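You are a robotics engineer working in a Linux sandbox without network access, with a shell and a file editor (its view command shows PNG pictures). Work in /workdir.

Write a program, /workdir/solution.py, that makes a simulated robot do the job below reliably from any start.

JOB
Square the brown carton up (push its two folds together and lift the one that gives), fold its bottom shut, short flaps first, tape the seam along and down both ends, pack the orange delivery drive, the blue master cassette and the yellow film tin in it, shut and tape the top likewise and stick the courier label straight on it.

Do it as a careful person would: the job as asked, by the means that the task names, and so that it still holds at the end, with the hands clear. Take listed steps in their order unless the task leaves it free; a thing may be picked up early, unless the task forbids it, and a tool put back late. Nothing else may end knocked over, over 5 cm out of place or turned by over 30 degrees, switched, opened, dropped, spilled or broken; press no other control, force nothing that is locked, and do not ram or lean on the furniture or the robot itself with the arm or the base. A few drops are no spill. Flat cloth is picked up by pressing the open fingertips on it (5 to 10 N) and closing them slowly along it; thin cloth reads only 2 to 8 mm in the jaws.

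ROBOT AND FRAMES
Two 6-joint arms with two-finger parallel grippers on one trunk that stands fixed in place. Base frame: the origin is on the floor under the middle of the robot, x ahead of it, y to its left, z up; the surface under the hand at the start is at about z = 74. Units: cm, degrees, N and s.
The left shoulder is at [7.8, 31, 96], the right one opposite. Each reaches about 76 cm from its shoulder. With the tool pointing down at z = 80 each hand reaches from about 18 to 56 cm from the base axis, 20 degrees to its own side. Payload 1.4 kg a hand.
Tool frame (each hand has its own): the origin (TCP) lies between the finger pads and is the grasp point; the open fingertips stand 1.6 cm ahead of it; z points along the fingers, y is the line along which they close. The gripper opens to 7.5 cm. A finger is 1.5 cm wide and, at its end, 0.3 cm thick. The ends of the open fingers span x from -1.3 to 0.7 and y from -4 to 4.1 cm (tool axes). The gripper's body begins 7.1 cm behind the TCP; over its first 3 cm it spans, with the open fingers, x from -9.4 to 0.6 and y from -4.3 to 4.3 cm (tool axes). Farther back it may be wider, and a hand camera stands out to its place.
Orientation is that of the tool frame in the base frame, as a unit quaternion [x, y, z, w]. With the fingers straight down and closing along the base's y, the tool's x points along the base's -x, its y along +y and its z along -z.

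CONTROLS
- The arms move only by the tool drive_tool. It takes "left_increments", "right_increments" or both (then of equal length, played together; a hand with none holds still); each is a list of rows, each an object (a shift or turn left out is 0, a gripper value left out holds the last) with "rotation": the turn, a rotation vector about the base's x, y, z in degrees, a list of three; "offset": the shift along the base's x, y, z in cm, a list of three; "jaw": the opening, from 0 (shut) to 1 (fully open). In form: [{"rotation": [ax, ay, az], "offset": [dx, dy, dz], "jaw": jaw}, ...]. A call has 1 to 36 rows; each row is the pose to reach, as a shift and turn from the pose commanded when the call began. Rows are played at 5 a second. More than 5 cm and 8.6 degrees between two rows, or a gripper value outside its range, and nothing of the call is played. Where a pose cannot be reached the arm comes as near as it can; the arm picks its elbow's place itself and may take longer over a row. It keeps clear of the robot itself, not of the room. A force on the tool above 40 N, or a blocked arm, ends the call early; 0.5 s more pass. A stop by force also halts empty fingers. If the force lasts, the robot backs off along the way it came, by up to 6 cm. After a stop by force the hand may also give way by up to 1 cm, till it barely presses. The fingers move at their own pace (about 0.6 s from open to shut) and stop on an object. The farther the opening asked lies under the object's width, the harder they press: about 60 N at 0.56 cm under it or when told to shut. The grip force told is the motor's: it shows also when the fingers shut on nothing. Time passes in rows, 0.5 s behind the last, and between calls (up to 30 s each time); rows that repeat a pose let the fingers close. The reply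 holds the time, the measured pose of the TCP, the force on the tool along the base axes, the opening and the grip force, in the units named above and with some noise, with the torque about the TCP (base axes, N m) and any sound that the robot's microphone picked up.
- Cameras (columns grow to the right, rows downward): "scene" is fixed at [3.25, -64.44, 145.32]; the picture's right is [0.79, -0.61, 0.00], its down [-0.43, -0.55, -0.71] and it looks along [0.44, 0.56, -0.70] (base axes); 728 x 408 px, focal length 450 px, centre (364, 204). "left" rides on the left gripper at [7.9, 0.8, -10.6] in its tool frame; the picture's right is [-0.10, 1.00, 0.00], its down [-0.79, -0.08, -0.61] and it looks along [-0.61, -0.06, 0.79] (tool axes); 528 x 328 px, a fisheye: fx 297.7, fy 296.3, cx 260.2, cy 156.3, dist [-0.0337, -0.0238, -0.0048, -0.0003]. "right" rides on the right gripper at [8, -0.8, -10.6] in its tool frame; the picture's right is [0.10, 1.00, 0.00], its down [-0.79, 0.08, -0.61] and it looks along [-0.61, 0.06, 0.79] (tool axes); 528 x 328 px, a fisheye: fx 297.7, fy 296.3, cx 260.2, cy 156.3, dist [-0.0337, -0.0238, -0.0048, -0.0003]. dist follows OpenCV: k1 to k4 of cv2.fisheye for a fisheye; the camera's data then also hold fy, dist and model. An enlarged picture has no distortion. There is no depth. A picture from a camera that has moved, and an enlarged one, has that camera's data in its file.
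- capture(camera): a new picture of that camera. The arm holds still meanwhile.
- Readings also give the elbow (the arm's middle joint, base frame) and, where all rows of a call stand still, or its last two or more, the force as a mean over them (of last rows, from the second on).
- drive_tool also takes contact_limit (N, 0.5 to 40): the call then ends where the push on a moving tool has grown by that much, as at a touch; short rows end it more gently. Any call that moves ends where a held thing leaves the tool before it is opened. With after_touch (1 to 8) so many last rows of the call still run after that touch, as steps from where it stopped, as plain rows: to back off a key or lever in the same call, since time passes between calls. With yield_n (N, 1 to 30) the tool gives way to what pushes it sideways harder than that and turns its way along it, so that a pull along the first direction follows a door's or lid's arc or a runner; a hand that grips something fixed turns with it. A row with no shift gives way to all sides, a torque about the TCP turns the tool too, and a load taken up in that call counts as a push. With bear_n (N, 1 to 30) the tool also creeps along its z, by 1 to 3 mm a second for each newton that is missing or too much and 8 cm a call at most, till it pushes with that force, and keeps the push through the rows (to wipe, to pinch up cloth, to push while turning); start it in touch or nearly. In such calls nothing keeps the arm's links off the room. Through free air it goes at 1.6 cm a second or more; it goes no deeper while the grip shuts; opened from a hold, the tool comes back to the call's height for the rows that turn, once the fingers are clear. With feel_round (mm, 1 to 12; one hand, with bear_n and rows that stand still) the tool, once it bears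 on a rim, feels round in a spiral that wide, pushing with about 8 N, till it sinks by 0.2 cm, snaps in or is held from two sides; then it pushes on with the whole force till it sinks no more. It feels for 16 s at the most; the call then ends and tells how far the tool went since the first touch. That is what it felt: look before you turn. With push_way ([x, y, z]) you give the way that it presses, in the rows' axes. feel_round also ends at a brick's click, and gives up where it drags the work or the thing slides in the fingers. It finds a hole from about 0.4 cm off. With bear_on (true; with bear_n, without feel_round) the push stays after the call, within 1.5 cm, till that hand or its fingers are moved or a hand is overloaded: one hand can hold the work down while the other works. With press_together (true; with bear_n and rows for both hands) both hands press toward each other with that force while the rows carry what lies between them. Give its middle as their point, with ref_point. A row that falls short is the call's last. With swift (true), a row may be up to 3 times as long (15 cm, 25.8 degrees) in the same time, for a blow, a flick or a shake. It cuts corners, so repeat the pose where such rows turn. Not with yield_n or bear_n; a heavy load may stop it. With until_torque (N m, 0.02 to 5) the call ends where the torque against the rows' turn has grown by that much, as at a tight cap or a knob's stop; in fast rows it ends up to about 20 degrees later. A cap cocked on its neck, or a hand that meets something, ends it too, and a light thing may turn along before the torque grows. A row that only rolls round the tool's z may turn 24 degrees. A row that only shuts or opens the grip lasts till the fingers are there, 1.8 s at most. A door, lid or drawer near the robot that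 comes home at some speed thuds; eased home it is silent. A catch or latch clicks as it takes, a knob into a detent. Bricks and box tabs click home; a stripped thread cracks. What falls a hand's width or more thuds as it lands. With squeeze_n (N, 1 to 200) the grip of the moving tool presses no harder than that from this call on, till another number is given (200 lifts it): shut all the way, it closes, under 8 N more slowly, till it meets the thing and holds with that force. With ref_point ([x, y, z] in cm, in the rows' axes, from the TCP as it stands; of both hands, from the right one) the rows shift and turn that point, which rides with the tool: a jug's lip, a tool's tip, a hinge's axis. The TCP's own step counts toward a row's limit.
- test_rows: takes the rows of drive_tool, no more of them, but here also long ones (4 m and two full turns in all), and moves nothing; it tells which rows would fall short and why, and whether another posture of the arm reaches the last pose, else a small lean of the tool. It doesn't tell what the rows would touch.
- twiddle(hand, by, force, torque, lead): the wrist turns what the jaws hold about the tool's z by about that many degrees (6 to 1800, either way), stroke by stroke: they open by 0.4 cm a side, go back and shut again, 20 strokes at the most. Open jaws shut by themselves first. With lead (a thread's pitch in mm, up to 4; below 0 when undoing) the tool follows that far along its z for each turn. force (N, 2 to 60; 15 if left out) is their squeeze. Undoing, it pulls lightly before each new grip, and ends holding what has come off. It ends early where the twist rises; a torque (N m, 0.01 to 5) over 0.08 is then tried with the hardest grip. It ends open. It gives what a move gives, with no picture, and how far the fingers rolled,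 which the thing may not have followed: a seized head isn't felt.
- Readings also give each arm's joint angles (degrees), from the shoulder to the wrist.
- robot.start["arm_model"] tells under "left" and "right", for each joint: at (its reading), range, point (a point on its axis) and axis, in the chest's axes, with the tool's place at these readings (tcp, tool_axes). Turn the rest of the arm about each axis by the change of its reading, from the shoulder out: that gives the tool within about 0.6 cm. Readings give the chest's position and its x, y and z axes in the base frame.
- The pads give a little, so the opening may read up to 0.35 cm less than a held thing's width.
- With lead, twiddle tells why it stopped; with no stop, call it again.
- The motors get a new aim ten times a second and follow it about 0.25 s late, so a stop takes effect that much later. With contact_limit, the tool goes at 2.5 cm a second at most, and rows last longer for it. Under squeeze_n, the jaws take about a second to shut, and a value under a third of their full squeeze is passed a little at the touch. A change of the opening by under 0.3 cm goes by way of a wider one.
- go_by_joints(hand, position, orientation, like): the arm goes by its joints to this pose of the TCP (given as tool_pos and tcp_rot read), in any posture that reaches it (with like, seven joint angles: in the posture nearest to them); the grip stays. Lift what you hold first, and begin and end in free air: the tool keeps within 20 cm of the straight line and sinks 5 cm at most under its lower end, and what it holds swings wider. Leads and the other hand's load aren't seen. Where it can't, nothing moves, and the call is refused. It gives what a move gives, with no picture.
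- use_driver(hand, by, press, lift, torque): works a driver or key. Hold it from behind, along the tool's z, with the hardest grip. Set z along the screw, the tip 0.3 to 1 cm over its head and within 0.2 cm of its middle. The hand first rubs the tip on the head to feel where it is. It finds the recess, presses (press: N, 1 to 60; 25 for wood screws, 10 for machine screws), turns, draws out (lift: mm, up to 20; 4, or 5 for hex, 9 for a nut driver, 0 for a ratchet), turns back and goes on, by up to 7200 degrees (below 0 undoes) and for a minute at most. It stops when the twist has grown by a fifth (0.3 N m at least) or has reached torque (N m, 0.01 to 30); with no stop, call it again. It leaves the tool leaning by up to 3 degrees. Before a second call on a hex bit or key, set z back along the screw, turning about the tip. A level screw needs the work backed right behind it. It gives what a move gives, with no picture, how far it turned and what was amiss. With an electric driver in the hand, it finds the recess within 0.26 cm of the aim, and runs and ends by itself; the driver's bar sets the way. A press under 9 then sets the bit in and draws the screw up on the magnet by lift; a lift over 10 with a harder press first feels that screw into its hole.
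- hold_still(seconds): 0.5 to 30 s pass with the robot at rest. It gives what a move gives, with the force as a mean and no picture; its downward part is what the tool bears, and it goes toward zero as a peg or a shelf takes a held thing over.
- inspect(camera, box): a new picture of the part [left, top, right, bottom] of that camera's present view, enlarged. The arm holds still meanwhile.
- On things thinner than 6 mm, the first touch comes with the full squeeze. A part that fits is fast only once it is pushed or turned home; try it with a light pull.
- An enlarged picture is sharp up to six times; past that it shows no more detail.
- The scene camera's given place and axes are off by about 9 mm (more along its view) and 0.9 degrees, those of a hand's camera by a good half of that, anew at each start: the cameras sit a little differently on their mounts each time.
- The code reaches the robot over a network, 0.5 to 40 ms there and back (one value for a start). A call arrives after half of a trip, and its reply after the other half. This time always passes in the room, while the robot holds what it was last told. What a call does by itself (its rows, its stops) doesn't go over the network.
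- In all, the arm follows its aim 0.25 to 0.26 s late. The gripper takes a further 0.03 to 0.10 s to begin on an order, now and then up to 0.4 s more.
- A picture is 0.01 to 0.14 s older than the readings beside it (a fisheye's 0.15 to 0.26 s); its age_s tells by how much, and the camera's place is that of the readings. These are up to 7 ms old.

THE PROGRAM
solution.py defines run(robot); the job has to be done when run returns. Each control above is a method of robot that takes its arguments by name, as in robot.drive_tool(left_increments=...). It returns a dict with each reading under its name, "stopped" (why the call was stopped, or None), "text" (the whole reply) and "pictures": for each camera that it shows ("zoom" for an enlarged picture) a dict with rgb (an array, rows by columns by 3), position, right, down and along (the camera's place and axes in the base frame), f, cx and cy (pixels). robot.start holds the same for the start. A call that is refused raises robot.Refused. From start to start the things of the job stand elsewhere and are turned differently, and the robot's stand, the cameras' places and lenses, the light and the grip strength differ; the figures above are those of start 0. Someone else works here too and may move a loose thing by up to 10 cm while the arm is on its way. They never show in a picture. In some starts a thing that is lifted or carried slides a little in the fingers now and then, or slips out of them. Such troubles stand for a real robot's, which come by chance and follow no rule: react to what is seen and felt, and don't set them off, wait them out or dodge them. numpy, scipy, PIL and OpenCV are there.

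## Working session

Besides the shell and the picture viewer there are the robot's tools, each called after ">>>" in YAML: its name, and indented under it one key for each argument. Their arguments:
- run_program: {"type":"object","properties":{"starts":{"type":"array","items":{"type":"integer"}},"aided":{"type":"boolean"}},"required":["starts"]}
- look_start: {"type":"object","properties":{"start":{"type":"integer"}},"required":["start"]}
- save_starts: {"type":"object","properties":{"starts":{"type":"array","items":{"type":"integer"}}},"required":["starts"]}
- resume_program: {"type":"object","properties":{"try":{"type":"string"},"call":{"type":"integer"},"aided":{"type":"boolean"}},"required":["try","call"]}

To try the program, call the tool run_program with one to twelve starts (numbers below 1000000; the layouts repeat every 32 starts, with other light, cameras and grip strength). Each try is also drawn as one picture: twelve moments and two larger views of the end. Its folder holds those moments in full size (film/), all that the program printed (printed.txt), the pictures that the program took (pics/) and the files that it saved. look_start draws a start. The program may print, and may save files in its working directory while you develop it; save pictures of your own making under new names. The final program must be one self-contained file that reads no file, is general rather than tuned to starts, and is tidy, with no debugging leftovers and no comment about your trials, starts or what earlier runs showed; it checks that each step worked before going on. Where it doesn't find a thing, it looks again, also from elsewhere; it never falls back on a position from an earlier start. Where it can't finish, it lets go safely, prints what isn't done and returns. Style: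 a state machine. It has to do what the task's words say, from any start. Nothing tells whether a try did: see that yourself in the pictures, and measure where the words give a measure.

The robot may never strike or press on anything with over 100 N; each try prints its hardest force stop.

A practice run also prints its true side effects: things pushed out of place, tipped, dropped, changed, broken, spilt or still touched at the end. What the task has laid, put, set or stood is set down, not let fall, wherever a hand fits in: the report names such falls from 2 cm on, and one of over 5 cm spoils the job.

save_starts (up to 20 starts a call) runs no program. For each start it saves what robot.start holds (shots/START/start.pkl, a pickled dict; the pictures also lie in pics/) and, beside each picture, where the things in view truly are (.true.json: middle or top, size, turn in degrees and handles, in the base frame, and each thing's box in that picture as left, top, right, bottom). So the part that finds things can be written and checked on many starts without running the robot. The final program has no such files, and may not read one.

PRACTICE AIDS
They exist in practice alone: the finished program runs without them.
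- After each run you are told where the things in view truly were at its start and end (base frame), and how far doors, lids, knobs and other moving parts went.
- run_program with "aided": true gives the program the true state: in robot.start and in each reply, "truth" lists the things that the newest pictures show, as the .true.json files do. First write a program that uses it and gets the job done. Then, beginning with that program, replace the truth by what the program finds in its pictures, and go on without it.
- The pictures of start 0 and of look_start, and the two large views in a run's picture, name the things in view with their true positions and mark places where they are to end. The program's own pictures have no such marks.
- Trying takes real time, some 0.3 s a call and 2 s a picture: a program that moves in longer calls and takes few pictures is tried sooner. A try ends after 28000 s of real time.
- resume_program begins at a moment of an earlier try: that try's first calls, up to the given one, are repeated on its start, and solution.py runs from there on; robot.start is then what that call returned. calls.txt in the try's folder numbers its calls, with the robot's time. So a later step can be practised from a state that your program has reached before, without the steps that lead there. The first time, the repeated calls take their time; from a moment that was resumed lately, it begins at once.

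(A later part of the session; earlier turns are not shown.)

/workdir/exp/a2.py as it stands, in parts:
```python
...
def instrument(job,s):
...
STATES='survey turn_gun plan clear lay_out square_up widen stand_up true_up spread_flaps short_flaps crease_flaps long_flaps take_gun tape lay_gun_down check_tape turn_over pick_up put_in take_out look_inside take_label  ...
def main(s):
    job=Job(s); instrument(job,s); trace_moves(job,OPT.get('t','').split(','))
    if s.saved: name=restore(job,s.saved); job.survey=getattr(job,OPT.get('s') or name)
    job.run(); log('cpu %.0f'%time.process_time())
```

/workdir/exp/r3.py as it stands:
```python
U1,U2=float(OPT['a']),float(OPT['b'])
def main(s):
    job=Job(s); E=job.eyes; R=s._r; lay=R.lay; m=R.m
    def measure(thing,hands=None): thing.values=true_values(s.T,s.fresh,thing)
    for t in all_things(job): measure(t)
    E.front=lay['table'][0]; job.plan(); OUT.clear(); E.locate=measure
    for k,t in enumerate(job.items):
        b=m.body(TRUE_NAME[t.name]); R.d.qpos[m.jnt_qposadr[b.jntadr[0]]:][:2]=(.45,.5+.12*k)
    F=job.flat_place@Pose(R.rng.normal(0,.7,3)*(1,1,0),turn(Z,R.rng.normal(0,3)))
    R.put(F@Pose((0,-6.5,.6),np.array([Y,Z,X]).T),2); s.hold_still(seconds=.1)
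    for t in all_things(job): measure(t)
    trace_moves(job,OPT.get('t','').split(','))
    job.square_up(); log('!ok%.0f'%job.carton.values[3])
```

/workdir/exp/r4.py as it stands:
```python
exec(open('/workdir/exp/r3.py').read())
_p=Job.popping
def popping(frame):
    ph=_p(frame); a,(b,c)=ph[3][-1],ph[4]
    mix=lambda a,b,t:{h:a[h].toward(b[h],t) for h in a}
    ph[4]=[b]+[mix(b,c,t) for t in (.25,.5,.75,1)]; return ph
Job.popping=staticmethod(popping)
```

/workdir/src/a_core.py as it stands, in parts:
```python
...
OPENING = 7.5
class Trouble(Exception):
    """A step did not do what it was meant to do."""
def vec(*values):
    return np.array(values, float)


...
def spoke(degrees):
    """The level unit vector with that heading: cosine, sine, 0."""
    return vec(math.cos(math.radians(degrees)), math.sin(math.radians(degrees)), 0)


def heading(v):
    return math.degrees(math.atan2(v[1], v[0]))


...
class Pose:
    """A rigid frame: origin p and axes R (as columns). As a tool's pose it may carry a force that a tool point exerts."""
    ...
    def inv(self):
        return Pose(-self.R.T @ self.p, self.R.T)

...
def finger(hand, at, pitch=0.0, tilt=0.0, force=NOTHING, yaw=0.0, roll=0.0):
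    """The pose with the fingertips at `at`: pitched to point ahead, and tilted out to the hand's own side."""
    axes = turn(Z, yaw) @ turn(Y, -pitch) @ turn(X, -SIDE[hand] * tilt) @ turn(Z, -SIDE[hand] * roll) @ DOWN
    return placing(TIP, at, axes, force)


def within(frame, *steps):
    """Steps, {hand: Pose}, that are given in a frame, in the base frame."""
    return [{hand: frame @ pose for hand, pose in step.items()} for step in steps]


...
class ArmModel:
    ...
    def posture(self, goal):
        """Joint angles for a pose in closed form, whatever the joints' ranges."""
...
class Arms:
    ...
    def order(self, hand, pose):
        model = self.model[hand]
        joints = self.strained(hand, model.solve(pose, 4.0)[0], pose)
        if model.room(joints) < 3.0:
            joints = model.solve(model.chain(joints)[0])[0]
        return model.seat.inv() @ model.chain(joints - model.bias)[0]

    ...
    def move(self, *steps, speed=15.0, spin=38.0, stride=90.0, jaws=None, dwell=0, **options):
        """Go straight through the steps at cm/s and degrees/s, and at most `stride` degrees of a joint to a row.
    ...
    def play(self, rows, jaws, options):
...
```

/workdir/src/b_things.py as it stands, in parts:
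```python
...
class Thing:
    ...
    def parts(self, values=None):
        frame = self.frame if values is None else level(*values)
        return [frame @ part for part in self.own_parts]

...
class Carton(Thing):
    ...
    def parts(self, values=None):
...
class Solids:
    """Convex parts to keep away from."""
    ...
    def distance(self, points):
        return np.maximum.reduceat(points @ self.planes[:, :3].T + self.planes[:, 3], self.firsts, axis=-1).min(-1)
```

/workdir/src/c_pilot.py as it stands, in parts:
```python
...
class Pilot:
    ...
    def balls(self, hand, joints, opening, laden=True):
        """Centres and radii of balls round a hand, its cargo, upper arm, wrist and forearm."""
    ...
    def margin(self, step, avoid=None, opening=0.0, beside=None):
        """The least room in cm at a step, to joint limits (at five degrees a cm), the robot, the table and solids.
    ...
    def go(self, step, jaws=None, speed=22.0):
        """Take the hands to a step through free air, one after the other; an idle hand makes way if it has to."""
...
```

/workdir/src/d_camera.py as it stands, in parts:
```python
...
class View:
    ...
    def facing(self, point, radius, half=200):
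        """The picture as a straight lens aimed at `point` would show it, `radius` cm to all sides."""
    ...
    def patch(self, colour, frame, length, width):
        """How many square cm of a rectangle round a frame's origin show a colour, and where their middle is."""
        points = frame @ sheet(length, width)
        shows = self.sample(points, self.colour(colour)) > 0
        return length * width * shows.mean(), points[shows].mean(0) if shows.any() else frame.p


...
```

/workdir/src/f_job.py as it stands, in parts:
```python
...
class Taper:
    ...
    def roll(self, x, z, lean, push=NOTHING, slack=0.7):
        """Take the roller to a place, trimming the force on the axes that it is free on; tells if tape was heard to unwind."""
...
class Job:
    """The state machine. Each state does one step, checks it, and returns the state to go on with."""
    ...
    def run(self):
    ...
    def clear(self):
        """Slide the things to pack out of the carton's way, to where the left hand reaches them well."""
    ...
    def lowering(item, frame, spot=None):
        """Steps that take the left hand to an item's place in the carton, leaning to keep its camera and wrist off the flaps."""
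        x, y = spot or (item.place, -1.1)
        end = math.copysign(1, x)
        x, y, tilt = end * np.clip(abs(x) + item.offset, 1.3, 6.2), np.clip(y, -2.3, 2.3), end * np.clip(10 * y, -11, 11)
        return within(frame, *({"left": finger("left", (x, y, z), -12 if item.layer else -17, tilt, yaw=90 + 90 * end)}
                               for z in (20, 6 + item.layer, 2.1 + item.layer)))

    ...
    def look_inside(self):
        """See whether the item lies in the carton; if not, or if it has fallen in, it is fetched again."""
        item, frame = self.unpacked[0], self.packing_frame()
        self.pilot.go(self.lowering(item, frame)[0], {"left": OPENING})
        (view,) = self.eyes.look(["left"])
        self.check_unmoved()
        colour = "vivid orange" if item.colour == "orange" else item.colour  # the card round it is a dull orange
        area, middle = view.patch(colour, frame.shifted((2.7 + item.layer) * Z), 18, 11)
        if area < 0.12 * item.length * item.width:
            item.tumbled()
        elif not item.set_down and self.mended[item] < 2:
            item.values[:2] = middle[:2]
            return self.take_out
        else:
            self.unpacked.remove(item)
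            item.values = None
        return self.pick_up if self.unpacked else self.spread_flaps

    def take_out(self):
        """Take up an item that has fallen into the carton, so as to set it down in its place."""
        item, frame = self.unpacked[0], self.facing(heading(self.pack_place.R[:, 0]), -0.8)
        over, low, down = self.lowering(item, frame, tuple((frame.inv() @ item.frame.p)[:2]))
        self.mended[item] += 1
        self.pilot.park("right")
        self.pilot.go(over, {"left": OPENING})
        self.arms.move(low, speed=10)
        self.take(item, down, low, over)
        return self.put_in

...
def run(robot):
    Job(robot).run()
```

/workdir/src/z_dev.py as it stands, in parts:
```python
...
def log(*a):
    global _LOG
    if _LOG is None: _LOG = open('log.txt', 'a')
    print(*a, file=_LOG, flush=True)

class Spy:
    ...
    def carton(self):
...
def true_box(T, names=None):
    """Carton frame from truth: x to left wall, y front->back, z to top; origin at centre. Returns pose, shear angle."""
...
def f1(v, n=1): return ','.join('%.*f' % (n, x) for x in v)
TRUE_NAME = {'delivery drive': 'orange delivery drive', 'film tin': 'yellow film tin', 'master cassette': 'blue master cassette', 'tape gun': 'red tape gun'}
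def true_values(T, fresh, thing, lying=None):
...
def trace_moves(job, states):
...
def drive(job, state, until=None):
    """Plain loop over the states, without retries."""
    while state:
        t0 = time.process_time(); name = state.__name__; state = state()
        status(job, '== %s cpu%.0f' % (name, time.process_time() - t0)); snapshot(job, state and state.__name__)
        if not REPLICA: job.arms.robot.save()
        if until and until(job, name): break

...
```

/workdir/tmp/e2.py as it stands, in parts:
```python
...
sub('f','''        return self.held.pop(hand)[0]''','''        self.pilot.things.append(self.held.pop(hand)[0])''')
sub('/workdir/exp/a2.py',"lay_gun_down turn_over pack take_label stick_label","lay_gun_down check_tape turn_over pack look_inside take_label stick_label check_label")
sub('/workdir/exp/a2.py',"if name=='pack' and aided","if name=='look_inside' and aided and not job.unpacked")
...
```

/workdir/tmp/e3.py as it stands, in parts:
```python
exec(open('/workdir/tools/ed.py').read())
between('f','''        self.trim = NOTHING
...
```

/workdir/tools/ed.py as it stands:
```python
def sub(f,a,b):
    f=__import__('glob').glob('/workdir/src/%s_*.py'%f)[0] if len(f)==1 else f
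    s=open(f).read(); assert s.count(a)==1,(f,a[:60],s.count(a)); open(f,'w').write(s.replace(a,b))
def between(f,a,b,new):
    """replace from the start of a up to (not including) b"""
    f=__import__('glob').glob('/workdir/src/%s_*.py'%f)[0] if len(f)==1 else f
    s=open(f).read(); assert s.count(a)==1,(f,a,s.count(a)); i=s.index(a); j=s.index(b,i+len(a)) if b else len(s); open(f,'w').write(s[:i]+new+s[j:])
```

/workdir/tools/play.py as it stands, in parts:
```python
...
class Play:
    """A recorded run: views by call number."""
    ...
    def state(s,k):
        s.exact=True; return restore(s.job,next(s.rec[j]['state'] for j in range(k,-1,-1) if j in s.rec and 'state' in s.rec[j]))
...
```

```bash
cd /workdir && sed -i 's/self.mended\[item\]/self.mended[item.name]/' src/f_job.py && sed -n 764,870p src/f_job.py; sed -n 954,1035p src/f_job.py
```

```text
    # ---- taping

    def slide_gun(self, goal):
        """Slide the gun round over the table by its handle."""
        gun, hold = self.gun, Gun.SLIDING_HOLD
        self.grasp_gun(hold, 3.0)
        self.arms.move(*({"right": gun.frame.toward(goal, share) @ hold} for share in np.linspace(0, 1, 6)))
        gun.values[:] = *goal.p[:2], heading(goal.R[:, 0])
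        self.leave("right")
        self.eyes.locate(gun, ["right"])

    def grasp_gun(self, hold, borne):
        gun, to_tool = self.gun, hold.inv()
        _, grasp = self.come_to(gun, "right", lambda: within(gun.frame, {"right": hold.shifted(9 * Z)}, {"right": hold}), 6)
        self.arms.move(grasp, speed=8)
        self.grip("right", gun, 2.2, np.column_stack([to_tool @ [(0, 0, 2.9), Gun.ROLLER, (-17.5, -2.5, 2.9)], (6.0, 3.0, 2.0)]))
        self.arms.load["right"] = (borne, to_tool @ Gun.MIDDLE)

    def take_gun(self):
        """Take the gun with the camera on the roller's side."""
        arms = self.arms
        self.eyes.locate(self.gun, ["right"])
        self.turn_gun()
        self.grasp_gun(Gun.TAPING_HOLD, Gun.WEIGHT)
        hold = arms.aim["right"]
        arms.move({"right": hold.shifted(Z)}, {"right": hold.shifted(9 * Z)}, speed=8)
        return self.tape

    def tape(self):
        """Roll tape up the far end, along the seam and down the near end, and tip the gun to cut it."""
        carton, arms, pilot = self.carton, self.arms, self.pilot
        lid = self.facing(0, carton.lid)
        taper, bare = Taper(arms, lid), self.eyes.look(["left"])
        pilot.go(taper.far_steps()[0])
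        arms.move(taper.far_steps()[1], speed=6)
        taper.sight(*bare, *self.eyes.look(["left"]))
        self.far_end_heard = taper.up_far_end()
        taper.begin_seam()
        carton.taped = True

        def aside(yaw, pitch):
            return within(lid, {"left": finger("left", (0, 17, 7), pitch, 0, yaw=yaw)})

        off_seam = (((-5, 0, 0.5), 33), ((-6, 2, 3), 40), ((-6, 9, 3), 40))
        arms.move(*within(lid, *({"left": finger("left", at, pitch)} for at, pitch in off_seam)), speed=8)
        arms.move(*pilot.steps(aside, pilot.solids(), yaw=(-30, -15, 0), pitch=(35, 45)))
        taper.finish_seam()

        def steady(**values):
            return [{**left, **right} for right in [{}] + taper.near_steps() for left in taper.steadying(**values)]

        steadying = pilot.steps(steady, x=(1, 3, -1, 5), yaw=(0, -20, 20), tilt=(35, 28, 42))[:3]
        pilot.go(steadying[0], {"left": 0})
        arms.move(*steadying[1:], speed=6)
        taper.down_near_end()
        arms.move(*steadying[::-1], speed=10)
        return self.lay_gun_down

    def lay_gun_down(self):
        self.put_back("right")
        return self.check_tape

    def check_tape(self):
        """Look for gaps in the tape, along the seam and down both ends, and feel whether it holds the flaps down."""
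        carton, eyes = self.carton, self.eyes
        views = eyes.locate(carton)
        lid = self.facing(0, carton.lid)
        far, near = (lid @ Pose(R=turn(Z, yaw)) @ Pose(10.35 * X, turn(Y, 90)) for yaw in (0, 180))
        views += eyes.lookout({"right": far @ (15 * Z)}, 7, aside=90, lean=0) + eyes.lookout({"left": near.p}, 7, lean=30)
        stretches = (eyes.tape_contrast(views, lid, range(-9, 10)), eyes.tape_contrast(views, near, (1, 2, 3)),
                     np.nan_to_num(eyes.tape_contrast(views, far, (1, 2, 3))) + self.far_end_heard)
        if self.feel(carton.lid + 1.2):
            carton.taped = False
            raise Trouble("the tape does not hold the flaps")
        if any((np.maximum(contrast[1:], contrast[:-1]) < 0.12).any() for contrast in stretches):
            self.mended[carton.floored] += 1
            if self.mended[carton.floored] < 3:
                return self.long_flaps
            print("Not done: the tape seems to have a gap.")
        return self.take_label if carton.floored else self.turn_over

    def feel(self, height):
        """Tells whether the left fingertips meet a long flap on their way down to a height."""
        def plan(pitch):
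            return within(self.facing(0, height), *({"left": finger("left", (0, 3, z), pitch)} for z in (6, 0)))

        over, down = self.pilot.steps(plan, pitch=(15, 25, 35))
        self.pilot.go(over, {"left": 0})
        self.arms.move(down, speed=6, dwell=1)
        push = self.arms.push("left")
        self.arms.move(over)
        return push[2] < -4.5

    # ---- turning over and packing

    def turn_over(self):
        """Lift the carton by the long flaps that it stands on, so that it swings round, and set it on its bottom."""
        carton, others = self.carton, self.pilot.solids(self.carton)
        self.swing(self.tape_place, (3.0, 12.0))
        begin, swept = self.facing(0), slab(range(0, 19, 2), (-8, 0, 8), [5])
        frame = max((level(*begin.p[:2], yaw) for yaw in (0, -10, -20, -30)), key=lambda f: min(others.distance(f @ swept).min(), 0))
        way = ((-2.8, 3.8), (-1.5, 7), (0, 11), (-2, 13.7), (-2, 16.5), (0, 19.7), (2.8, 19.7), (2.8, 12.7))
        self.carry(begin @ Pose((-2.8, 0, 3.8)), *(frame @ Pose((x, 0, z)) for x, z in way))
        carton.floored, carton.taped, carton.short, carton.long = True, False, 0, 0
        self.eyes.locate(carton)
        if self.feel(carton.lid + carton.FLAP - 2.3):
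            carton.floored, carton.taped, carton.short, carton.long = False, True, 90, 90
        self.take(item, down, low, over)
        return self.put_in

    # ---- label, and tidying up

    def take_label(self):
        """Pinch the label's free end and peel it off the feeder."""
        arms, pilot, feeder = self.arms, self.pilot, self.feeder
        self.swing(self.tape_place, (4.0, 10.0))
        self.eyes.locate(feeder, ["left"])
        nip = next(self.nips)

        def plan(pitch, tilt):
            return within(feeder.frame, *({"left": finger("left", (x, 0, z), pitch, tilt, roll=-90)}
                                          for x, z in ((-8, 8.1), (nip, 7.7), (-6.8, 9), (-11, 14))))

        choice, _ = pilot.choose(plan, pilot.solids(feeder), 3.4, pitch=(65, 60, 55), tilt=(10, 20, 30, 40, 0))
        before, edge, *away = plan(**choice)
        self.label_tilt, self.label_skew = choice["tilt"], 0.0
        pilot.go(before, {"left": 3.4})
        arms.move(edge, speed=5)
        try:
            arms.move(jaws={"left": 0})
        except Trouble:  # the upper finger has met the feeder's edge
            if arms.width("left") > 0.3:
                raise
        arms.move(*away, speed=4)
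        (behind,) = self.eyes.look(["left"])
        pilot.cargo["left"] = np.array([(0, 0, z, 4.0) for z in (4, 8)])
        pilot.go(self.offering(-2, -4.5, 8))
        label = Pose(arms.tip("left"), self.facing(0).R @ turn(Y, 30)) @ Pose(3.9 * X)
        match, skew = self.eyes.find_label(self.eyes.lookout({"right": label.p}, 7, lean=0), label)
        if match < 0.25 and behind.patch("pale", feeder.frame @ Pose((0.9, 0, 7.5)), 5, 5)[0] > 10:
            pilot.cargo["left"] = np.empty((0, 4))
            raise Trouble("the label stayed on its feeder")
        if match > 0.3 and abs(skew) > 7:  # it has turned in the fingers
            self.label_skew = 0.7 * skew
        return self.stick_label

    def offering(self, x, y, z):
        """The step that holds the label, sloping down along the seam, at a place over the lid."""
        pose = finger("left", (x, y, z), 64, self.label_tilt, yaw=-self.label_skew, roll=-90)
        return {"left": self.facing(0, self.carton.lid) @ pose}

    def stick_label(self):
        """Lay the label's far end on the lid, hold it there with the right hand, slip the left one out and press it on."""
        arms, pilot, left = self.arms, self.pilot, self.offering

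        def right(x, z, press=0.0):
            return {"right": self.facing(0, self.carton.lid) @ finger("right", (x, 0, z), 35, 0, -press * Z, yaw=65)}

        arms.move(left(-2, 0, 8))
        arms.move(left(-2, 0, 4.5), left(-3.1, 0, 1.6), speed=3)
        pilot.cargo["left"] = np.zeros((1, 4))
        pilot.go(right(4, 4), {"right": 0})
        pilot.cargo["left"] = np.empty((0, 4))
        arms.move(right(4, 0.3), right(4, 0.3, 8), speed=5)
        arms.move(left(-3.1, 0, 1.8), jaws={"left": 1.1}, dwell=3)
        arms.move(left(-5.4, 0, 2.2), left(-8, 0, 2.5), left(-10, 0, 5), speed=4)
        pilot.park("left")
        arms.move(right(4, 0.3), right(4, 3), right(-3, 3), right(-3, 0.3), right(-3, 0.3, 8), right(-3, 0.3), right(-3, 5), speed=5)
        return self.check_label

    def check_label(self):
        views = self.eyes.locate(self.carton)
        match, skew = max(self.eyes.find_label([view], self.facing(0, self.carton.lid)) for view in views)
        if match < 0.25 or abs(skew) > 8:
            print("Not done: the label does not lie straight on the lid.")
        return self.tidy

    def tidy(self):
        """Slide the gun back to where it lay and take the hands away."""
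        self.eyes.locate(self.gun, ["right"])
        if (self.gun.frame.gap(self.gun_home) > (2.5, 12)).any():
            self.slide_gun(self.gun_home)
        self.pilot.park()
        return None


def run(robot):
    Job(robot).run()
```

```bash
cd /workdir && python3 - <<'E'
a=open('exp/a2.py').read()
a=a[:a.index('def main(s):')]+'''def main(s):
    job=Job(s); rng=np.random.default_rng(int(1000*abs(sum(s.start['left_tool_pos'])))); order=list(rng.permutation(3)); drop,shift=[job.items[order[0]]],[job.items[order[1]]]; pi=job.put_in
    def put_in():
        item=job.unpacked[0]
        if item in drop:
            drop.clear(); fr=job.facing(heading(job.pack_place.R[:,0])); d=vec(rng.uniform(-2,2),rng.uniform(-.5,2.5),0)
            job.pilot.go(job.lowering(item,fr@Pose(d))[0]); job.arms.move(jaws={'left':OPENING}); job.arms.move(jaws={'left':0}); log('  dropped on purpose',item.name,f1(d))
            B,_=true_box(s.T,s.fresh); t=s.T[TRUE_NAME[item.name]]; log('   lies',f1(fr.inv()@t['centre']),'tilt %.0f'%t['tilt'])
            raise Trouble('injected drop')
        if item in shift:
            shift.clear(); d=rng.uniform(3,9)*spoke(rng.uniform(0,360)); job.carton.values[:2]+=d[:2]; log('  belief shifted on purpose',item.name,f1(d))
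        return pi()
    job.put_in=put_in
    instrument(job,s); trace_moves(job,OPT.get('t','').split(','))
    job.run(); log('cpu %.0f'%time.process_time())
'''
open('exp/a4.py','w').write(a)
E
cat exp/r1.py | head -60
```

```text
def main(s):
    job=Job(s); E=job.eyes; R=s._r; lay=R.lay; m=R.m
    def measure(thing,hands=None): thing.values=true_values(s.T,s.fresh,thing); return True
    V=type('V',(),dict(area=lambda *a:9)); E.look=lambda c:[V()]; E.tape_contrast=lambda *a:np.ones(3); E.find_label=lambda *a:(1,0); Taper.sight=lambda *a:None; Taper.roll=(lambda r:lambda *a,**k:(r(*a,**k),True)[1])(Taper.roll)
    def survey(*a):
        for t in all_things(job): measure(t)
        E.front,E.side=lay['table']
    sh=R.T0.get('yellow t-shirt',{}).get('centre',[lay['table'][0]+26,56.3])
    def bare(p): return np.min([lay['table'][0]+41-p[...,0],np.maximum(sh[1]-10-p[...,1],sh[0]-14-p[...,0])],0)
    E.measure,E.survey,E.bare_table=measure,survey,bare
    trace_moves(job,OPT.get('t','').split(','))
    def drag(item,way):
        b=m.body(TRUE_NAME[item.name]); R.d.qpos[m.jnt_qposadr[b.jntadr[0]]:][:2]=way[-1][:2]/100; s.hold_still(seconds=.1); measure(item)
    job.drag=drag
    tape=job.tape
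    def square_up():
        c=job.carton; R.put(c.frame@Pose(.4*Z,turn(X,90))@Pose(6.5*spoke(132)),48); s.hold_still(seconds=.1); measure(c); E.locate(c); return job.stand_up
    job.square_up=square_up
    def taped():
        for w in('left','right','front','back'):
            j=w+(' top flap' if job.carton.floored else ' bottom flap')
            if w in('front','back'): m.joint(j).range[:]=(1.555,1.575)
        q=R.d.joint('left wall').qpos[0]; m.joint('left wall').range[:]=(q-.01,q+.01)
        return tape()
    job.tape=taped
    def until(job,name):
        if name=='plan': log('  flat',f1(job.flat_place.p[:2]),'tape',f1(job.tape_place.p[:2]),'%.0f'%heading(job.tape_place.R[:,0]),'pack',f1(job.pack_place.p[:2]),'%.0f'%heading(job.pack_place.R[:,0]))
        if name=='clear': log('  ',[f1(t.values[:2],0) for t in job.items])
        if name=='pack':
            B,_=true_box(s.T); log('  ',[f1(B.inv()@s.T[TRUE_NAME[t.name]]['centre'])+' t%.0f'%s.T[TRUE_NAME[t.name]]['tilt'] for t in job.items if t not in job.unpacked])
        if name in OPT.get('v','').split(','): snap(s,true_box(s.T)[0].p,25)
        return name==OPT.get('u')
    drive(job,job.survey,until); log('! done t%.0f n%d'%(job.arms.reading['t'],s.n))
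```

```bash
cd /workdir && grep -n "def drive" -A22 src/z_dev.py | head -40; python3 - <<'E'
a=open('exp/r1.py').read()
a=a.replace("V=type('V',(),dict(area=lambda *a:9));","""def patch(v,c,fr,*a):
        if c=='pale': return 0,0
        p=vec(*s.T[TRUE_NAME[job.unpacked[0].name]]['centre']); return 20*(abs(fr.inv()@p)[:2]<(10,6)).all(),p
    E.fit=lambda t,*a:(.8,true_values(s.T,s.fresh,t))
    rng=np.random.default_rng(int(1000*abs(sum(s.start['left_tool_pos'])))); order=list(rng.permutation(3)); drop,shift=[job.items[order[0]]],[job.items[order[1]]]; pi=job.put_in
    def put_in():
        item=job.unpacked[0]
        if item in drop:
            drop.clear(); fr=job.facing(heading(job.pack_place.R[:,0])); d=vec(rng.uniform(-2,2),rng.uniform(-.5,2.5),0)
            job.pilot.go(job.lowering(item,fr@Pose(d))[0]); job.arms.move(jaws={'left':OPENING}); job.arms.move(jaws={'left':0}); log('!  dropped on purpose',item.name,f1(d))
            t=s.T[TRUE_NAME[item.name]]; log('!   lies',f1(fr.inv()@t['centre']),'tilt %.0f'%t['tilt'])
            raise Trouble('injected drop')
        if item in shift:
            shift.clear(); d=rng.uniform(3,9)*spoke(rng.uniform(0,360)); job.carton.values[:2]+=d[:2]; log('!  belief shifted on purpose',item.name,f1(d))
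        return pi()
    job.put_in=put_in
    V=type('V',(),dict(patch=patch,hide=lambda *a:0));""")
a=a.replace("    drive(job,job.survey,until)","""    globals()['print']=lambda *a:log('!!',s.n,*a)
    def end():
        B,_=true_box(s.T); log('!  ',[f1(B.inv()@s.T[TRUE_NAME[t.name]]['centre'])+' t%.0f %s'%(s.T[TRUE_NAME[t.name]]['tilt'],t.set_down) for t in job.items])
    sp=job.spread_flaps
    job.spread_flaps=lambda:end() if job.carton.floored else sp()
    job.run()""")
open('exp/r4.py','w').write(a)
E
(timeout 500 python3 tools/rrun.py exp/r4.py -q 5 > /tmp/r5.txt 2>&1 & timeout 500 python3 tools/rrun.py exp/r4.py -q 3 > /tmp/r3.txt 2>&1; wait); tail -n 14 /tmp/r5.txt /tmp/r3.txt | cut -c1-200
```

```text
167:def drive(job, state, until=None):
168-    """Plain loop over the states, without retries."""
169-    while state:
170-        t0 = time.process_time(); name = state.__name__; state = state()
171-        status(job, '== %s cpu%.0f' % (name, time.process_time() - t0)); snapshot(job, state and state.__name__)
172-        if not REPLICA: job.arms.robot.save()
173-        if until and until(job, name): break
174-
175-_choose = Pilot.choose
176-def _logged_choose(self, plan, *a, **k):
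177-    import sys; choice, room = _choose(self, plan, *a, **k)
178-    if room < float(OPT.get('room', 0)): log('  ROOM %.1f' % room, plan.__qualname__.replace('.<locals>', '')[4:], {n: v if isinstance(v, str) else np.round(v).tolist() for n, v in choice.items()})
179-    return choice, room
180-Pilot.choose = _logged_choose
181-OPT = {}
182-
183-_way = Pilot.way
184-def _logged_way(self, hand, *a):
185-    r = _way(self, hand, *a); self._lacks = getattr(self, '_lacks', {}); self._lacks[id(r[0][0])] = r[1]; return r
186-Pilot.way = _logged_way
187-_go = Pilot.go
188-def _logged_go(self, *a, **k):
189-    import sys; A = self.arms; own = A.__dict__.get('move'); inner = A.move; who = sys._getframe(1).f_code.co_name
==> /tmp/r5.txt <==
5 !  belief shifted on purpose delivery drive 1.5,5.9,0.0 ; !! 183 put_in: the carton has been moved ; !  dropped on purpose master cassette -0.8,0.4,0.0 ; !   lies -0.3,-0.9,3.9 tilt 3 ; !! 243 put_i

==> /tmp/r3.txt <==
3 !  belief shifted on purpose film tin -0.1,-6.4,0.0 ; !! 194 put_in: the carton has been moved ; !  dropped on purpose master cassette 0.3,0.1,0.0 ; !   lies 0.2,-0.7,3.5 tilt 6 ; !! 239 put_in: inj
```

```bash
cd /workdir && cat /tmp/r5.txt /tmp/r3.txt | cut -c1-420; (timeout 500 python3 tools/rrun.py exp/r4.py -q 0 1 2 4 > /tmp/r5.txt 2>&1 & timeout 500 python3 tools/rrun.py exp/r4.py -q 6 7 9 10 > /tmp/r3.txt 2>&1; wait); cat /tmp/r5.txt /tmp/r3.txt | sed 's/on purpose//g; s/put_in: //g; s/the carton has been//g' | cut -c1-420
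```

```text
5 !  belief shifted on purpose delivery drive 1.5,5.9,0.0 ; !! 183 put_in: the carton has been moved ; !  dropped on purpose master cassette -0.8,0.4,0.0 ; !   lies -0.3,-0.9,3.9 tilt 3 ; !! 243 put_in: injected drop ; !   ['3.2,-1.6,-3.3 t6 True', '-6.1,-1.4,-3.2 t3 True', '0.5,-1.3,-1.7 t6 True'] ; ! done t451 n275
3 !  belief shifted on purpose film tin -0.1,-6.4,0.0 ; !! 194 put_in: the carton has been moved ; !  dropped on purpose master cassette 0.3,0.1,0.0 ; !   lies 0.2,-0.7,3.5 tilt 6 ; !! 239 put_in: injected drop ; !   ['3.3,-1.6,-3.3 t6 True', '-6.4,-1.4,-3.2 t3 True', '0.4,-1.0,-1.7 t6 True'] ; ! done t429 n271
0 !  belief shifted  delivery drive -6.3,2.5,0.0 ; !! 179  moved ; !  dropped  master cassette 1.3,1.6,0.0 ; !   lies 0.3,0.1,3.6 tilt 6 ; !! 239 injected drop ; !   ['3.2,-1.6,-3.3 t6 True', '-6.2,-1.5,-3.2 t3 True', '0.6,-1.2,-1.7 t6 True'] ; ! done t439 n271
1 !  belief shifted  delivery drive -5.5,0.3,0.0 ; !! 183  moved ; !  dropped  master cassette 1.1,1.6,0.0 ; !   lies 0.0,0.5,3.5 tilt 7 ; !! 244 injected drop ; !   ['3.0,-1.6,-3.3 t6 True', '-6.4,-1.5,-3.2 t3 True', '0.4,-1.2,-1.7 t6 True'] ; ! done t444 n276
2 ROOM -1.3 turn_gun.plan {'yaw': 3.0, 'nearer': 0, 'aside': -57.0} ; !  belief shifted  delivery drive 4.0,-3.1,0.0 ; !! 184  moved ; !  dropped  master cassette 0.2,1.8,0.0 ; !   lies -0.8,2.8,3.0 tilt 27 ; !! 245 injected drop ; !! 267 take_out: the master cassette is not in the fingers ; #296 stopped: force stop left q[ 45.  39.  74.  84. 103. -73.] ; !! 296 take_out: force stop left q[ 45.  39.  74.  84. 103. -7
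4 !  belief shifted  delivery drive 5.9,-5.5,0.0 ; !! 178  moved ; !  dropped  master cassette 0.6,1.6,0.0 ; !   lies -0.5,2.5,3.0 tilt 29 ; !! 239 injected drop ; #260 stopped: force stop left q[22. 43. 68. 84. 72. 80.] ; !! 260 take_out: force stop left q[22. 43. 68. 84. 72. 80.] ; ! AttributeError("'Replica' object has no attribute 'go_by_joints'") ['recover:182', 'park:161', '_logged_go:195', 'go:138', 'anchor:22
WARNING: Nan, Inf or huge value in QACC at DOF 16. The simulation is unstable. Time = 35.0820.

6 ROOM -2409.5 .lookout.plan {'hand': 'left', 'share': 1.0, 'yaw': 0, 'pitch': 40} ; ROOM -2409.5 .lookout.plan {'hand': 'right', 'share': 1.0, 'yaw': 30, 'pitch': 30} ; #26 stopped: force stop left q[35. 71. 22. 27. 90. -0.] ; !! 26 lay_out: force stop left q[35. 71. 22. 27. 90. -0.] ; #29 stopped: force stop left q[35. 71. 22. 27. 90. -0.] ; !! 29 recover: force stop left q[35. 71. 22. 27. 90. -0.] ; ! AttributeErr
7 #25 stopped: force stop left q[ 42.  38. 106.  18.  90.  -0.] ; !! 25 lay_out: force stop left q[ 42.  38. 106.  18.  90.  -0.] ; ! AttributeError("'Replica' object has no attribute 'go_by_joints'") ['recover:182', 'park:161', '_logged_go:195', 'go:138', 'anchor:229', '__getattr__:41']
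9 !  belief shifted  delivery drive -7.5,4.1,0.0 ; !! 178  moved ; !  dropped  master cassette 0.9,-0.1,0.0 ; !   lies 0.7,-3.1,3.5 tilt 6 ; !! 238 injected drop ; !   ['3.3,-2.3,-3.3 t6 True', '-6.4,-1.4,-3.2 t3 True', '0.2,-1.7,-1.7 t6 True'] ; ! done t430 n270
10 !  dropped  delivery drive 0.8,0.9,0.0 ; !   lies 4.2,-0.1,2.0 tilt 3 ; !! 179 injected drop ; !! 201 take_out: the delivery drive is not in the fingers ; !! 221 take_out: the delivery drive is not in the fingers ; !  belief shifted  film tin -0.3,-5.5,0.0 ; !! 246  moved ; !   ['4.6,-3.7,-3.3 t3 False', '-6.4,-1.4,-3.2 t3 True', '0.3,0.1,-2.2 t40 True'] ; ! done t479 n297
```

```bash
cd /workdir && cat > /tmp/t2.py <<'E'
import warnings; warnings.simplefilter('ignore')
exec(open('/workdir/tools/play.py').read())
for st in (240,243):
  P=Play(87,st); P.state(440); J=P.job; p=J.pilot; fr=J.facing(heading(J.pack_place.R[:,0])); S=Solids(J.carton.parts()[1::2])
  for x,lay in ((3.6,0),(-5.6,0),(2.5,2.1),(-2.5,2.1)):
    end=np.sign(x); print(st,'x',x)
    for y in (-2.3,-1.1,0,1.1,2.3):
        row=[]
        for t in (-16,-11,-6,0,6):
            pose=fr@finger('left',(x,y,1.3+lay),-12 if lay else -17,t*end,yaw=90+90*end); q=P.A.model['left'].posture(pose); c,r=p.balls('left',q,7.5); d=S.distance(c)-r
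            row.append('%5.1f(%2d) j%4.1f'%(d.min(),d.argmin(),p.margin({'left':pose})))
        print('  y %4.1f'%y,*row)
E
python3 /tmp/t2.py
```

```text
240 x 3.6
  y -2.3  -1.1(16) j 3.7  -2.7(21) j 3.8  -3.2(21) j 3.9  -3.1(21) j 4.0  -2.2(20) j 2.1
  y -1.1  -1.2(16) j 3.7  -1.5(21) j 3.8  -3.1(21) j 3.8  -3.7(21) j 3.9  -2.5(21) j 2.7
  y  0.0  -2.1(20) j 3.7  -1.2(16) j 3.7  -2.0(21) j 3.8  -3.7(21) j 3.9  -3.6(21) j 3.2
  y  1.1  -3.2(20) j 3.6  -1.7(20) j 3.7  -1.2(21) j 3.8  -2.8(21) j 3.9  -4.5(21) j 3.7
  y  2.3  -3.6(20) j 3.6  -2.9(20) j 3.7  -1.5(11) j 3.7  -1.6(21) j 3.8  -3.5(21) j 3.9
240 x -5.6
  y -2.3  -2.5(16) j 3.7  -2.7(21) j 3.8  -3.1(21) j 3.9  -3.1(21) j 4.0  -2.2(20) j 2.3
  y -1.1  -2.6(16) j 3.7  -2.4(16) j 3.8  -3.1(21) j 3.8  -3.7(21) j 3.9  -2.4(21) j 3.0
  y  0.0  -2.6(16) j 3.7  -2.4(16) j 3.7  -2.2(16) j 3.8  -3.7(21) j 3.9  -3.5(21) j 3.5
  y  1.1  -3.2(20) j 3.6  -2.4(16) j 3.7  -2.2(16) j 3.8  -2.9(21) j 3.8  -4.4(21) j 3.9
  y  2.3  -3.6(20) j 3.6  -2.9(20) j 3.6  -2.2(16) j 3.7  -2.1(16) j 3.8  -3.5(21) j 3.9
240 x 2.5
  y -2.3  -1.0(16) j 3.7  -0.8(16) j 3.7  -1.0( 4) j 3.8  -0.8(21) j 3.9  -1.5(10) j 1.5
  y -1.1  -1.0(16) j 3.6  -0.8(16) j 3.7  -0.6(16) j 3.8  -0.8(21) j 3.9  -1.5(21) j 2.1
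  y  0.0  -1.0(16) j 3.6  -0.8(16) j 3.6  -0.6(16) j 3.7  -0.8(21) j 3.8  -1.5(21) j 2.6
  y  1.1  -2.0(14) j 3.5  -1.1(13) j 3.6  -0.6(16) j 3.7  -0.8(21) j 3.8  -1.5(21) j 3.1
  y  2.3  -3.2(14) j 3.5  -2.0(14) j 3.5  -1.5(13) j 3.6  -0.8(21) j 3.7  -1.5(21) j 3.5
240 x -2.5
  y -2.3  -1.0(16) j 3.7  -0.8(16) j 3.7  -1.0( 5) j 3.8  -0.8(21) j 3.9  -1.5(13) j 1.5
  y -1.1  -1.0(16) j 3.6  -0.8(16) j 3.7  -0.6(16) j 3.8  -0.8(21) j 3.9  -1.5(21) j 2.1
  y  0.0  -0.9(14) j 3.6  -0.8(16) j 3.6  -0.6(16) j 3.7  -0.8(21) j 3.8  -1.5(21) j 2.6
  y  1.1  -2.0(14) j 3.5  -1.1(10) j 3.6  -0.6(16) j 3.7  -0.8(21) j 3.8  -1.5(21) j 3.1
  y  2.3  -3.2(14) j 3.5  -2.0(14) j 3.5  -1.5(10) j 3.6  -0.8(21) j 3.7  -1.5(21) j 3.5
243 x 3.6
  y -2.3  -1.9(21) j 3.7  -2.5(21) j 3.8  -3.5(21) j 3.9  -3.3(21) j 4.0  -2.1(20) j 3.0
  y -1.1  -1.9(21) j 3.7  -2.0(21) j 3.8  -2.9(21) j 3.8  -4.0(21) j 3.9  -2.7(21) j 3.5
  y  0.0  -2.1(20) j 3.7  -2.0(21) j 3.7  -2.1(21) j 3.8  -3.7(21) j 3.9  -3.8(21) j 4.0
  y  1.1  -3.2(20) j 3.6  -2.0(21) j 3.7  -2.1(21) j 3.8  -2.6(21) j 3.8  -4.4(21) j 3.9
  y  2.3  -3.6(20) j 3.6  -2.9(20) j 3.6  -2.1(21) j 3.7  -2.2(21) j 3.8  -3.2(21) j 3.9
243 x -5.6
  y -2.3  -2.4(16) j 2.8  -2.5(21) j 3.2  -2.8(21) j 3.5  -3.1(21) j 3.9  -2.2(16) j 4.0
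  y -1.1  -2.5(16) j 2.8  -2.4(16) j 3.1  -2.8(21) j 3.5  -3.4(21) j 3.8  -2.4(21) j 3.9
  y  0.0  -2.6(16) j 2.8  -2.4(16) j 3.1  -2.2(16) j 3.5  -3.4(21) j 3.8  -3.5(21) j 3.9
  y  1.1  -3.2(20) j 2.7  -2.4(16) j 3.1  -2.2(16) j 3.4  -2.9(21) j 3.8  -4.1(21) j 3.9
  y  2.3  -3.6(20) j 2.7  -2.8(20) j 3.1  -2.2(16) j 3.4  -2.2(16) j 3.7  -3.5(21) j 3.8
243 x 2.5
  y -2.3  -1.0(16) j 3.6  -0.8(16) j 3.7  -1.0( 4) j 3.8  -1.0(21) j 3.9  -1.5(10) j 2.6
  y -1.1  -1.0(16) j 3.6  -0.8(16) j 3.7  -0.6(16) j 3.7  -1.0(21) j 3.9  -1.7(21) j 3.2
  y  0.0  -1.0(16) j 3.6  -0.8(16) j 3.6  -0.6(16) j 3.7  -1.0(21) j 3.8  -1.7(21) j 3.6
  y  1.1  -2.0(14) j 3.5  -1.1(13) j 3.6  -0.6(16) j 3.7  -1.0(21) j 3.8  -1.7(21) j 3.9
  y  2.3  -3.2(14) j 3.5  -2.0(14) j 3.5  -1.5(13) j 3.6  -1.1(21) j 3.7  -1.7(21) j 3.8
243 x -2.5
  y -2.3  -1.0(16) j 3.6  -0.8(16) j 3.6  -1.0( 5) j 3.7  -0.6(21) j 3.8  -1.5(13) j 3.9
  y -1.1  -1.0(16) j 3.5  -0.8(16) j 3.6  -0.6(16) j 3.7  -0.6(21) j 3.8  -1.4(21) j 3.9
  y  0.0  -1.0(16) j 3.5  -0.8(16) j 3.5  -0.6(16) j 3.6  -0.6(21) j 3.7  -1.4(21) j 3.8
  y  1.1  -2.0(14) j 3.4  -1.1(10) j 3.5  -0.6(16) j 3.6  -0.6(21) j 3.7  -1.4(21) j 3.8
  y  2.3  -3.2(14) j 3.4  -2.0(14) j 3.4  -1.5(10) j 3.5  -0.6(21) j 3.6  -1.4(21) j 3.7
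```

```bash
cd /workdir && python3 - <<'E'
exec(open('tools/ed.py').read())
sub('f','''        x, y, tilt = end * np.clip(abs(x) + item.offset, 1.3, 6.2), np.clip(y, -2.3, 2.3), end * np.clip(10 * y, -11, 11)
        return within(frame, *({"left": finger("left", (x, y, z), -12 if item.layer else -17, tilt, yaw=90 + 90 * end)}
''','''        x, y = end * np.clip(abs(x) + item.offset, 1.3, 6.2), np.clip(y, -2.3, 2.3)
        return within(frame, *({"left": finger("left", (x, y, z), -12 if item.layer else -17, end * (2.3 * y - 8.5), yaw=90 + 90 * end)}
''')
sub('f','heading(self.pack_place.R[:, 0]), -0.8)','heading(self.pack_place.R[:, 0]), -0.5)')
a=open('exp/r4.py').read().replace("order=list(rng.permutation(3));","order=np.roll([0,1,2],-int(OPT.get('i',0)));"); open('exp/r4.py','w').write(a)
E
(timeout 500 python3 tools/rrun.py exp/r4.py -q -i=0 0 2 4 10 > /tmp/r5.txt 2>&1 & timeout 500 python3 tools/rrun.py exp/r4.py -q -i=1 1 2 4 9 > /tmp/r3.txt 2>&1; wait); cat /tmp/r5.txt /tmp/r3.txt | sed 's/on purpose//g; s/put_in: //g; s/the carton has been//g' | cut -c1-420
```

```text
0 !  dropped  delivery drive 0.8,0.7,0.0 ; !   lies 4.3,-0.4,2.0 tilt 3 ; !! 179 injected drop ; !  belief shifted  film tin -6.3,2.5,0.0 ; !! 221  moved ; !   ['3.0,-1.3,-3.3 t6 True', '-6.2,-1.5,-3.2 t3 True', '0.4,-1.2,-1.7 t6 True'] ; ! done t437 n271
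2 ROOM -1.3 turn_gun.plan {'yaw': 3.0, 'nearer': 0, 'aside': -57.0} ; !  dropped  delivery drive 0.2,0.5,0.0 ; !   lies 3.7,-0.7,2.0 tilt 3 ; !! 184 injected drop ; !! 206 take_out: the delivery drive is not in the fingers ; !! 226 take_out: the delivery drive is not in the fingers ; !  belief shifted  film tin -8.0,-2.6,0.0 ; !! 251  moved ; !   ['3.8,-3.7,-3.3 t5 False', '-6.3,-1.4,-3.2 t3 True', '0.3,0.0,-2.3 t37 
4 !  dropped  delivery drive -0.9,2.0,0.0 ; !   lies 2.4,1.2,1.9 tilt 6 ; !! 178 injected drop ; !! 200 take_out: the delivery drive is not in the fingers ; !  belief shifted  film tin -4.4,-7.0,0.0 ; !! 240  moved ; !   ['3.3,-1.2,-3.3 t6 True', '-6.2,-1.4,-3.2 t3 True', '0.5,-1.3,-1.7 t6 True'] ; ! done t474 n291
10 !  dropped  delivery drive -0.1,1.6,0.0 ; !   lies 3.2,0.3,2.0 tilt 7 ; !! 179 injected drop ; !! 201 take_out: the delivery drive is not in the fingers ; !  belief shifted  film tin -4.9,2.9,0.0 ; !! 241  moved ; !   ['3.4,-1.3,-3.3 t6 True', '-6.3,-1.4,-3.2 t3 True', '0.3,-1.1,-1.7 t6 True'] ; ! done t469 n291
1 !  dropped  film tin -1.3,0.7,0.0 ; !   lies -7.0,-0.3,2.1 tilt 3 ; !! 199 injected drop ; !! 236 take_out: the film tin is not in the fingers ; !  belief shifted  master cassette 1.0,-5.9,0.0 ; !! 261  moved ; !   ['3.1,-1.8,-3.3 t6 True', '-6.3,-4.3,-1.3 t119 False', '0.5,-1.0,-1.7 t6 True'] ; ! done t478 n296
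2 ROOM -1.3 turn_gun.plan {'yaw': 3.0, 'nearer': 0, 'aside': -57.0} ; !  dropped  film tin 0.2,0.5,0.0 ; !   lies -5.3,-0.6,2.0 tilt 3 ; !! 200 injected drop ; !! 222 take_out: the film tin is not in the fingers ; !! 242 take_out: the film tin is not in the fingers ; !  belief shifted  master cassette -8.0,-2.6,0.0 ; !! 267  moved ; !   ['2.9,-2.0,-3.3 t5 True', '-5.1,-3.7,-3.2 t3 False', '0.5,-1.1,-1.4 t3 True'] ; !
4 !  dropped  film tin -0.9,2.0,0.0 ; !   lies -6.1,2.0,2.0 tilt 3 ; !! 194 injected drop ; !! 216 take_out: the film tin is not in the fingers ; !  belief shifted  master cassette -4.4,-7.0,0.0 ; !! 256  moved ; !   ['3.1,-1.6,-3.3 t6 True', '-6.1,-1.6,-3.2 t3 True', '0.4,-1.0,-1.4 t3 True'] ; ! done t470 n291
9 !  dropped  film tin -1.6,2.3,0.0 ; !   lies -6.6,-3.4,1.9 tilt 177 ; !! 194 injected drop ; !! 216 take_out: the film tin is not in the fingers ; !! 236 take_out: the film tin is not in the fingers ; !  belief shifted  master cassette -1.1,-5.4,0.0 ; !! 261  moved ; !   ['3.0,-1.8,-3.3 t6 True', '-6.6,-3.7,-3.2 t177 False', '0.4,-1.2,-1.7 t6 True'] ; ! done t469 n296
```

```bash
cd /workdir && (timeout 500 python3 tools/rrun.py exp/r4.py -i=0 -t=take,take_out,grip,put_in 2 > /tmp/r5.txt 2>&1 & timeout 500 python3 tools/rrun.py exp/r4.py -t=take,take_out,grip,put_in -i=1 2 > /tmp/r3.txt 2>&1; wait); grep -A12 "lies" /tmp/r5.txt | cut -c1-110; grep -A12 "lies" /tmp/r3.txt | cut -c1-110; grep -n "def move" -A48 src/a_core.py
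```

```text
!   lies 3.7,-0.7,2.0 tilt 3
!! 184 put_in: injected drop
#204 t335 take_ L[3.8,-0.6,-4.7] F0,-0,-0 w7.5|  box 38.0,2.7,79.3 y-30 r-0 p-3 th87 bot 89/89/86/87
  #205 HIT front top flap|left_j5 0.8
#205 t337 take L[3.5,-1.3,-7.5] F2,0,-3 w7.5|  box 38.3,2.5,79.3 y-31 r0 p-0 th87 bot 89/89/87/87 top 0/0/2/0
  #206 HIT front top flap|left_j5 0.7
#206 t337 grip L[3.5,-0.9,-7.2] F1,-0,-5 w2.6|  box 38.7,2.3,79.3 y-31 r-0 p3 th87 bot 89/89/87/87
!! 206 take_out: the delivery drive is not in the fingers
#224 t368 take_ L[4.0,-2.3,-4.7] F0,-0,-0 w7.5|  box 38.7,2.3,79.3 y-31 r-0 p3 th87 bot 89/89/86/86
  #225 HIT left top flap|left_cam 0.2
#225 t369 take L[4.0,-2.3,-8.0] F1,-1,-2 w7.5|  box 38.8,2.3,79.3 y-31 r-0 p3 th87 bot 89/89/87/87
#226 t370 grip L[4.0,-2.2,-7.7] F0,-1,-4 w3.4|  box 39.4,2.0,79.5 y-30 r-0 p5 th87 bot 89/89/86/86
!! 226 take_out: the delivery drive is not in the fingers
!   lies -5.3,-0.6,2.0 tilt 3
!! 200 put_in: injected drop
#220 t363 take_ L[-5.4,-0.8,-4.6] F-0,-0,-0 w7.5|  box 38.4,2.6,79.3 y-31 r0 p1 th87 bot 89/89/87/87
  #221 HIT left_cam|right top flap 2.9
#221 t365 take L[-6.1,-1.2,-7.2] F-0,-1,-4 w7.5|  box 38.5,2.5,79.2 y-31 r0 p2 th87 bot 89/89/87/87
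  #222 HIT left_cam|right top flap 3.2
#222 t365 grip L[-6.2,-1.1,-7.1] F-0,-1,-5 w2.0|  box 38.5,2.5,79.3 y-31 r0 p3 th87 bot 89/89/87/87
!! 222 take_out: the film tin is not in the fingers
#240 t397 take_ L[-5.4,-2.3,-4.7] F-0,-0,-0 w7.5|  box 38.5,2.5,79.3 y-31 r0 p3 th87 bot 89/89/87/87
  #241 HIT left_cam|right top flap 3.8
#241 t398 take L[-6.3,-2.4,-7.1] F-1,-3,-6 w7.5|  box 38.7,2.4,79.3 y-32 r0 p3 th87 bot 89/89/87/87 top 0/-1/0
  #242 HIT left_cam|right top flap 3.6
#242 t399 grip L[-6.2,-1.7,-7.2] F0,-3,-5 w1.8|  box 39.4,1.9,79.2 y-36 r0 p2 th87 bot 89/89/87/87 top 0/-1/0/
277:    def move(self, *steps, speed=15.0, spin=38.0, stride=90.0, jaws=None, dwell=0, **options):
278-        """Go straight through the steps at cm/s and degrees/s, and at most `stride` degrees of a joint to a row.
279-
280-        `jaws` gives openings in cm.
281-        """
282-        jaws = jaws or {}
283-        path = [{hand: self.aim[hand] for hand in HANDS if any(hand in step for step in (jaws, *steps))}]
284-        clock = [0.0]
285-        for step in steps or [{}]:
286-            pairs = [(path[-1][hand], pose) for hand, pose in step.items()]
287-            times = [max(*a.gap(b) / (speed, spin), np.linalg.norm(a.force - b.force) / (3 * speed)) for a, b in pairs]
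288-            clock.append(clock[-1] + max(times + [1e-3]))
289-            path.append({**path[-1], **step})
290-        rows = [{hand: self.sent[hand] for hand in path[0]}]
291-        for moment in np.linspace(0, clock[-1], math.ceil(5 * clock[-1]) + 1)[1:]:
292-            leg, share = divmod(np.interp(moment, clock, np.arange(len(clock))) - 1e-9, 1)
293-            before, after, last = path[int(leg)], path[int(leg) + 1], rows[-1]
294-            row = {hand: self.order(hand, before[hand].toward(after[hand], share)) for hand in last}
295-            parts = int(np.max([self.span(hand, last[hand], row[hand]) / (4.9, 8.4, stride) for hand in last])) + 1
296-            rows += [{hand: last[hand].toward(row[hand], (k + 1) / parts) for hand in last} for k in range(parts)]
297-        rows = rows[1:] + rows[-1:] * dwell
298-        for chunk in np.array_split(rows, math.ceil(len(rows) / 36)):
299-            self.play(chunk, jaws, options)
300-        self.aim.update(path[-1])
301-
302-    def play(self, rows, jaws, options):
303-        call = {}
304-        for hand in rows[0]:
305-            begin = self.sent[hand]
306-            jaw = {"jaw": float(jaws[hand] / OPENING)} if hand in jaws else {}
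307-            call[hand + "_increments"] = [{"offset": (row[hand].p - begin.p).tolist(),
308-                                           "rotation": to_rotvec(row[hand].R @ begin.R.T).tolist(), **jaw} for row in rows]
309-        self.reading = self.robot.drive_tool(**call, **options)
310-        self.heard.append(str(self.reading.get("heard") or ""))
311-        if self.reading["stopped"]:
312-            for hand in HANDS:
313-                self.take_as_read(hand, 1.0)
314-            raise Trouble(self.reading["stopped"])
315-        played = len(rows)
316-        for hand, row, length, angle in re.findall(self.SHORTFALL, self.reading["text"]):
317-            played = min(played, int(row))
318-            self.adrift[hand] += 0.1 + float(length) + float(angle) / 8
319-        self.sent.update(rows[played - 1])
320-        if max(self.adrift.values()) > 4.0:
321-            for hand in rows[0]:
322-                self.anchor(hand)
323-                self.aim[hand] = self.pose(hand)
324-            raise Trouble("a pose was out of reach")
325-        if played < len(rows):
```

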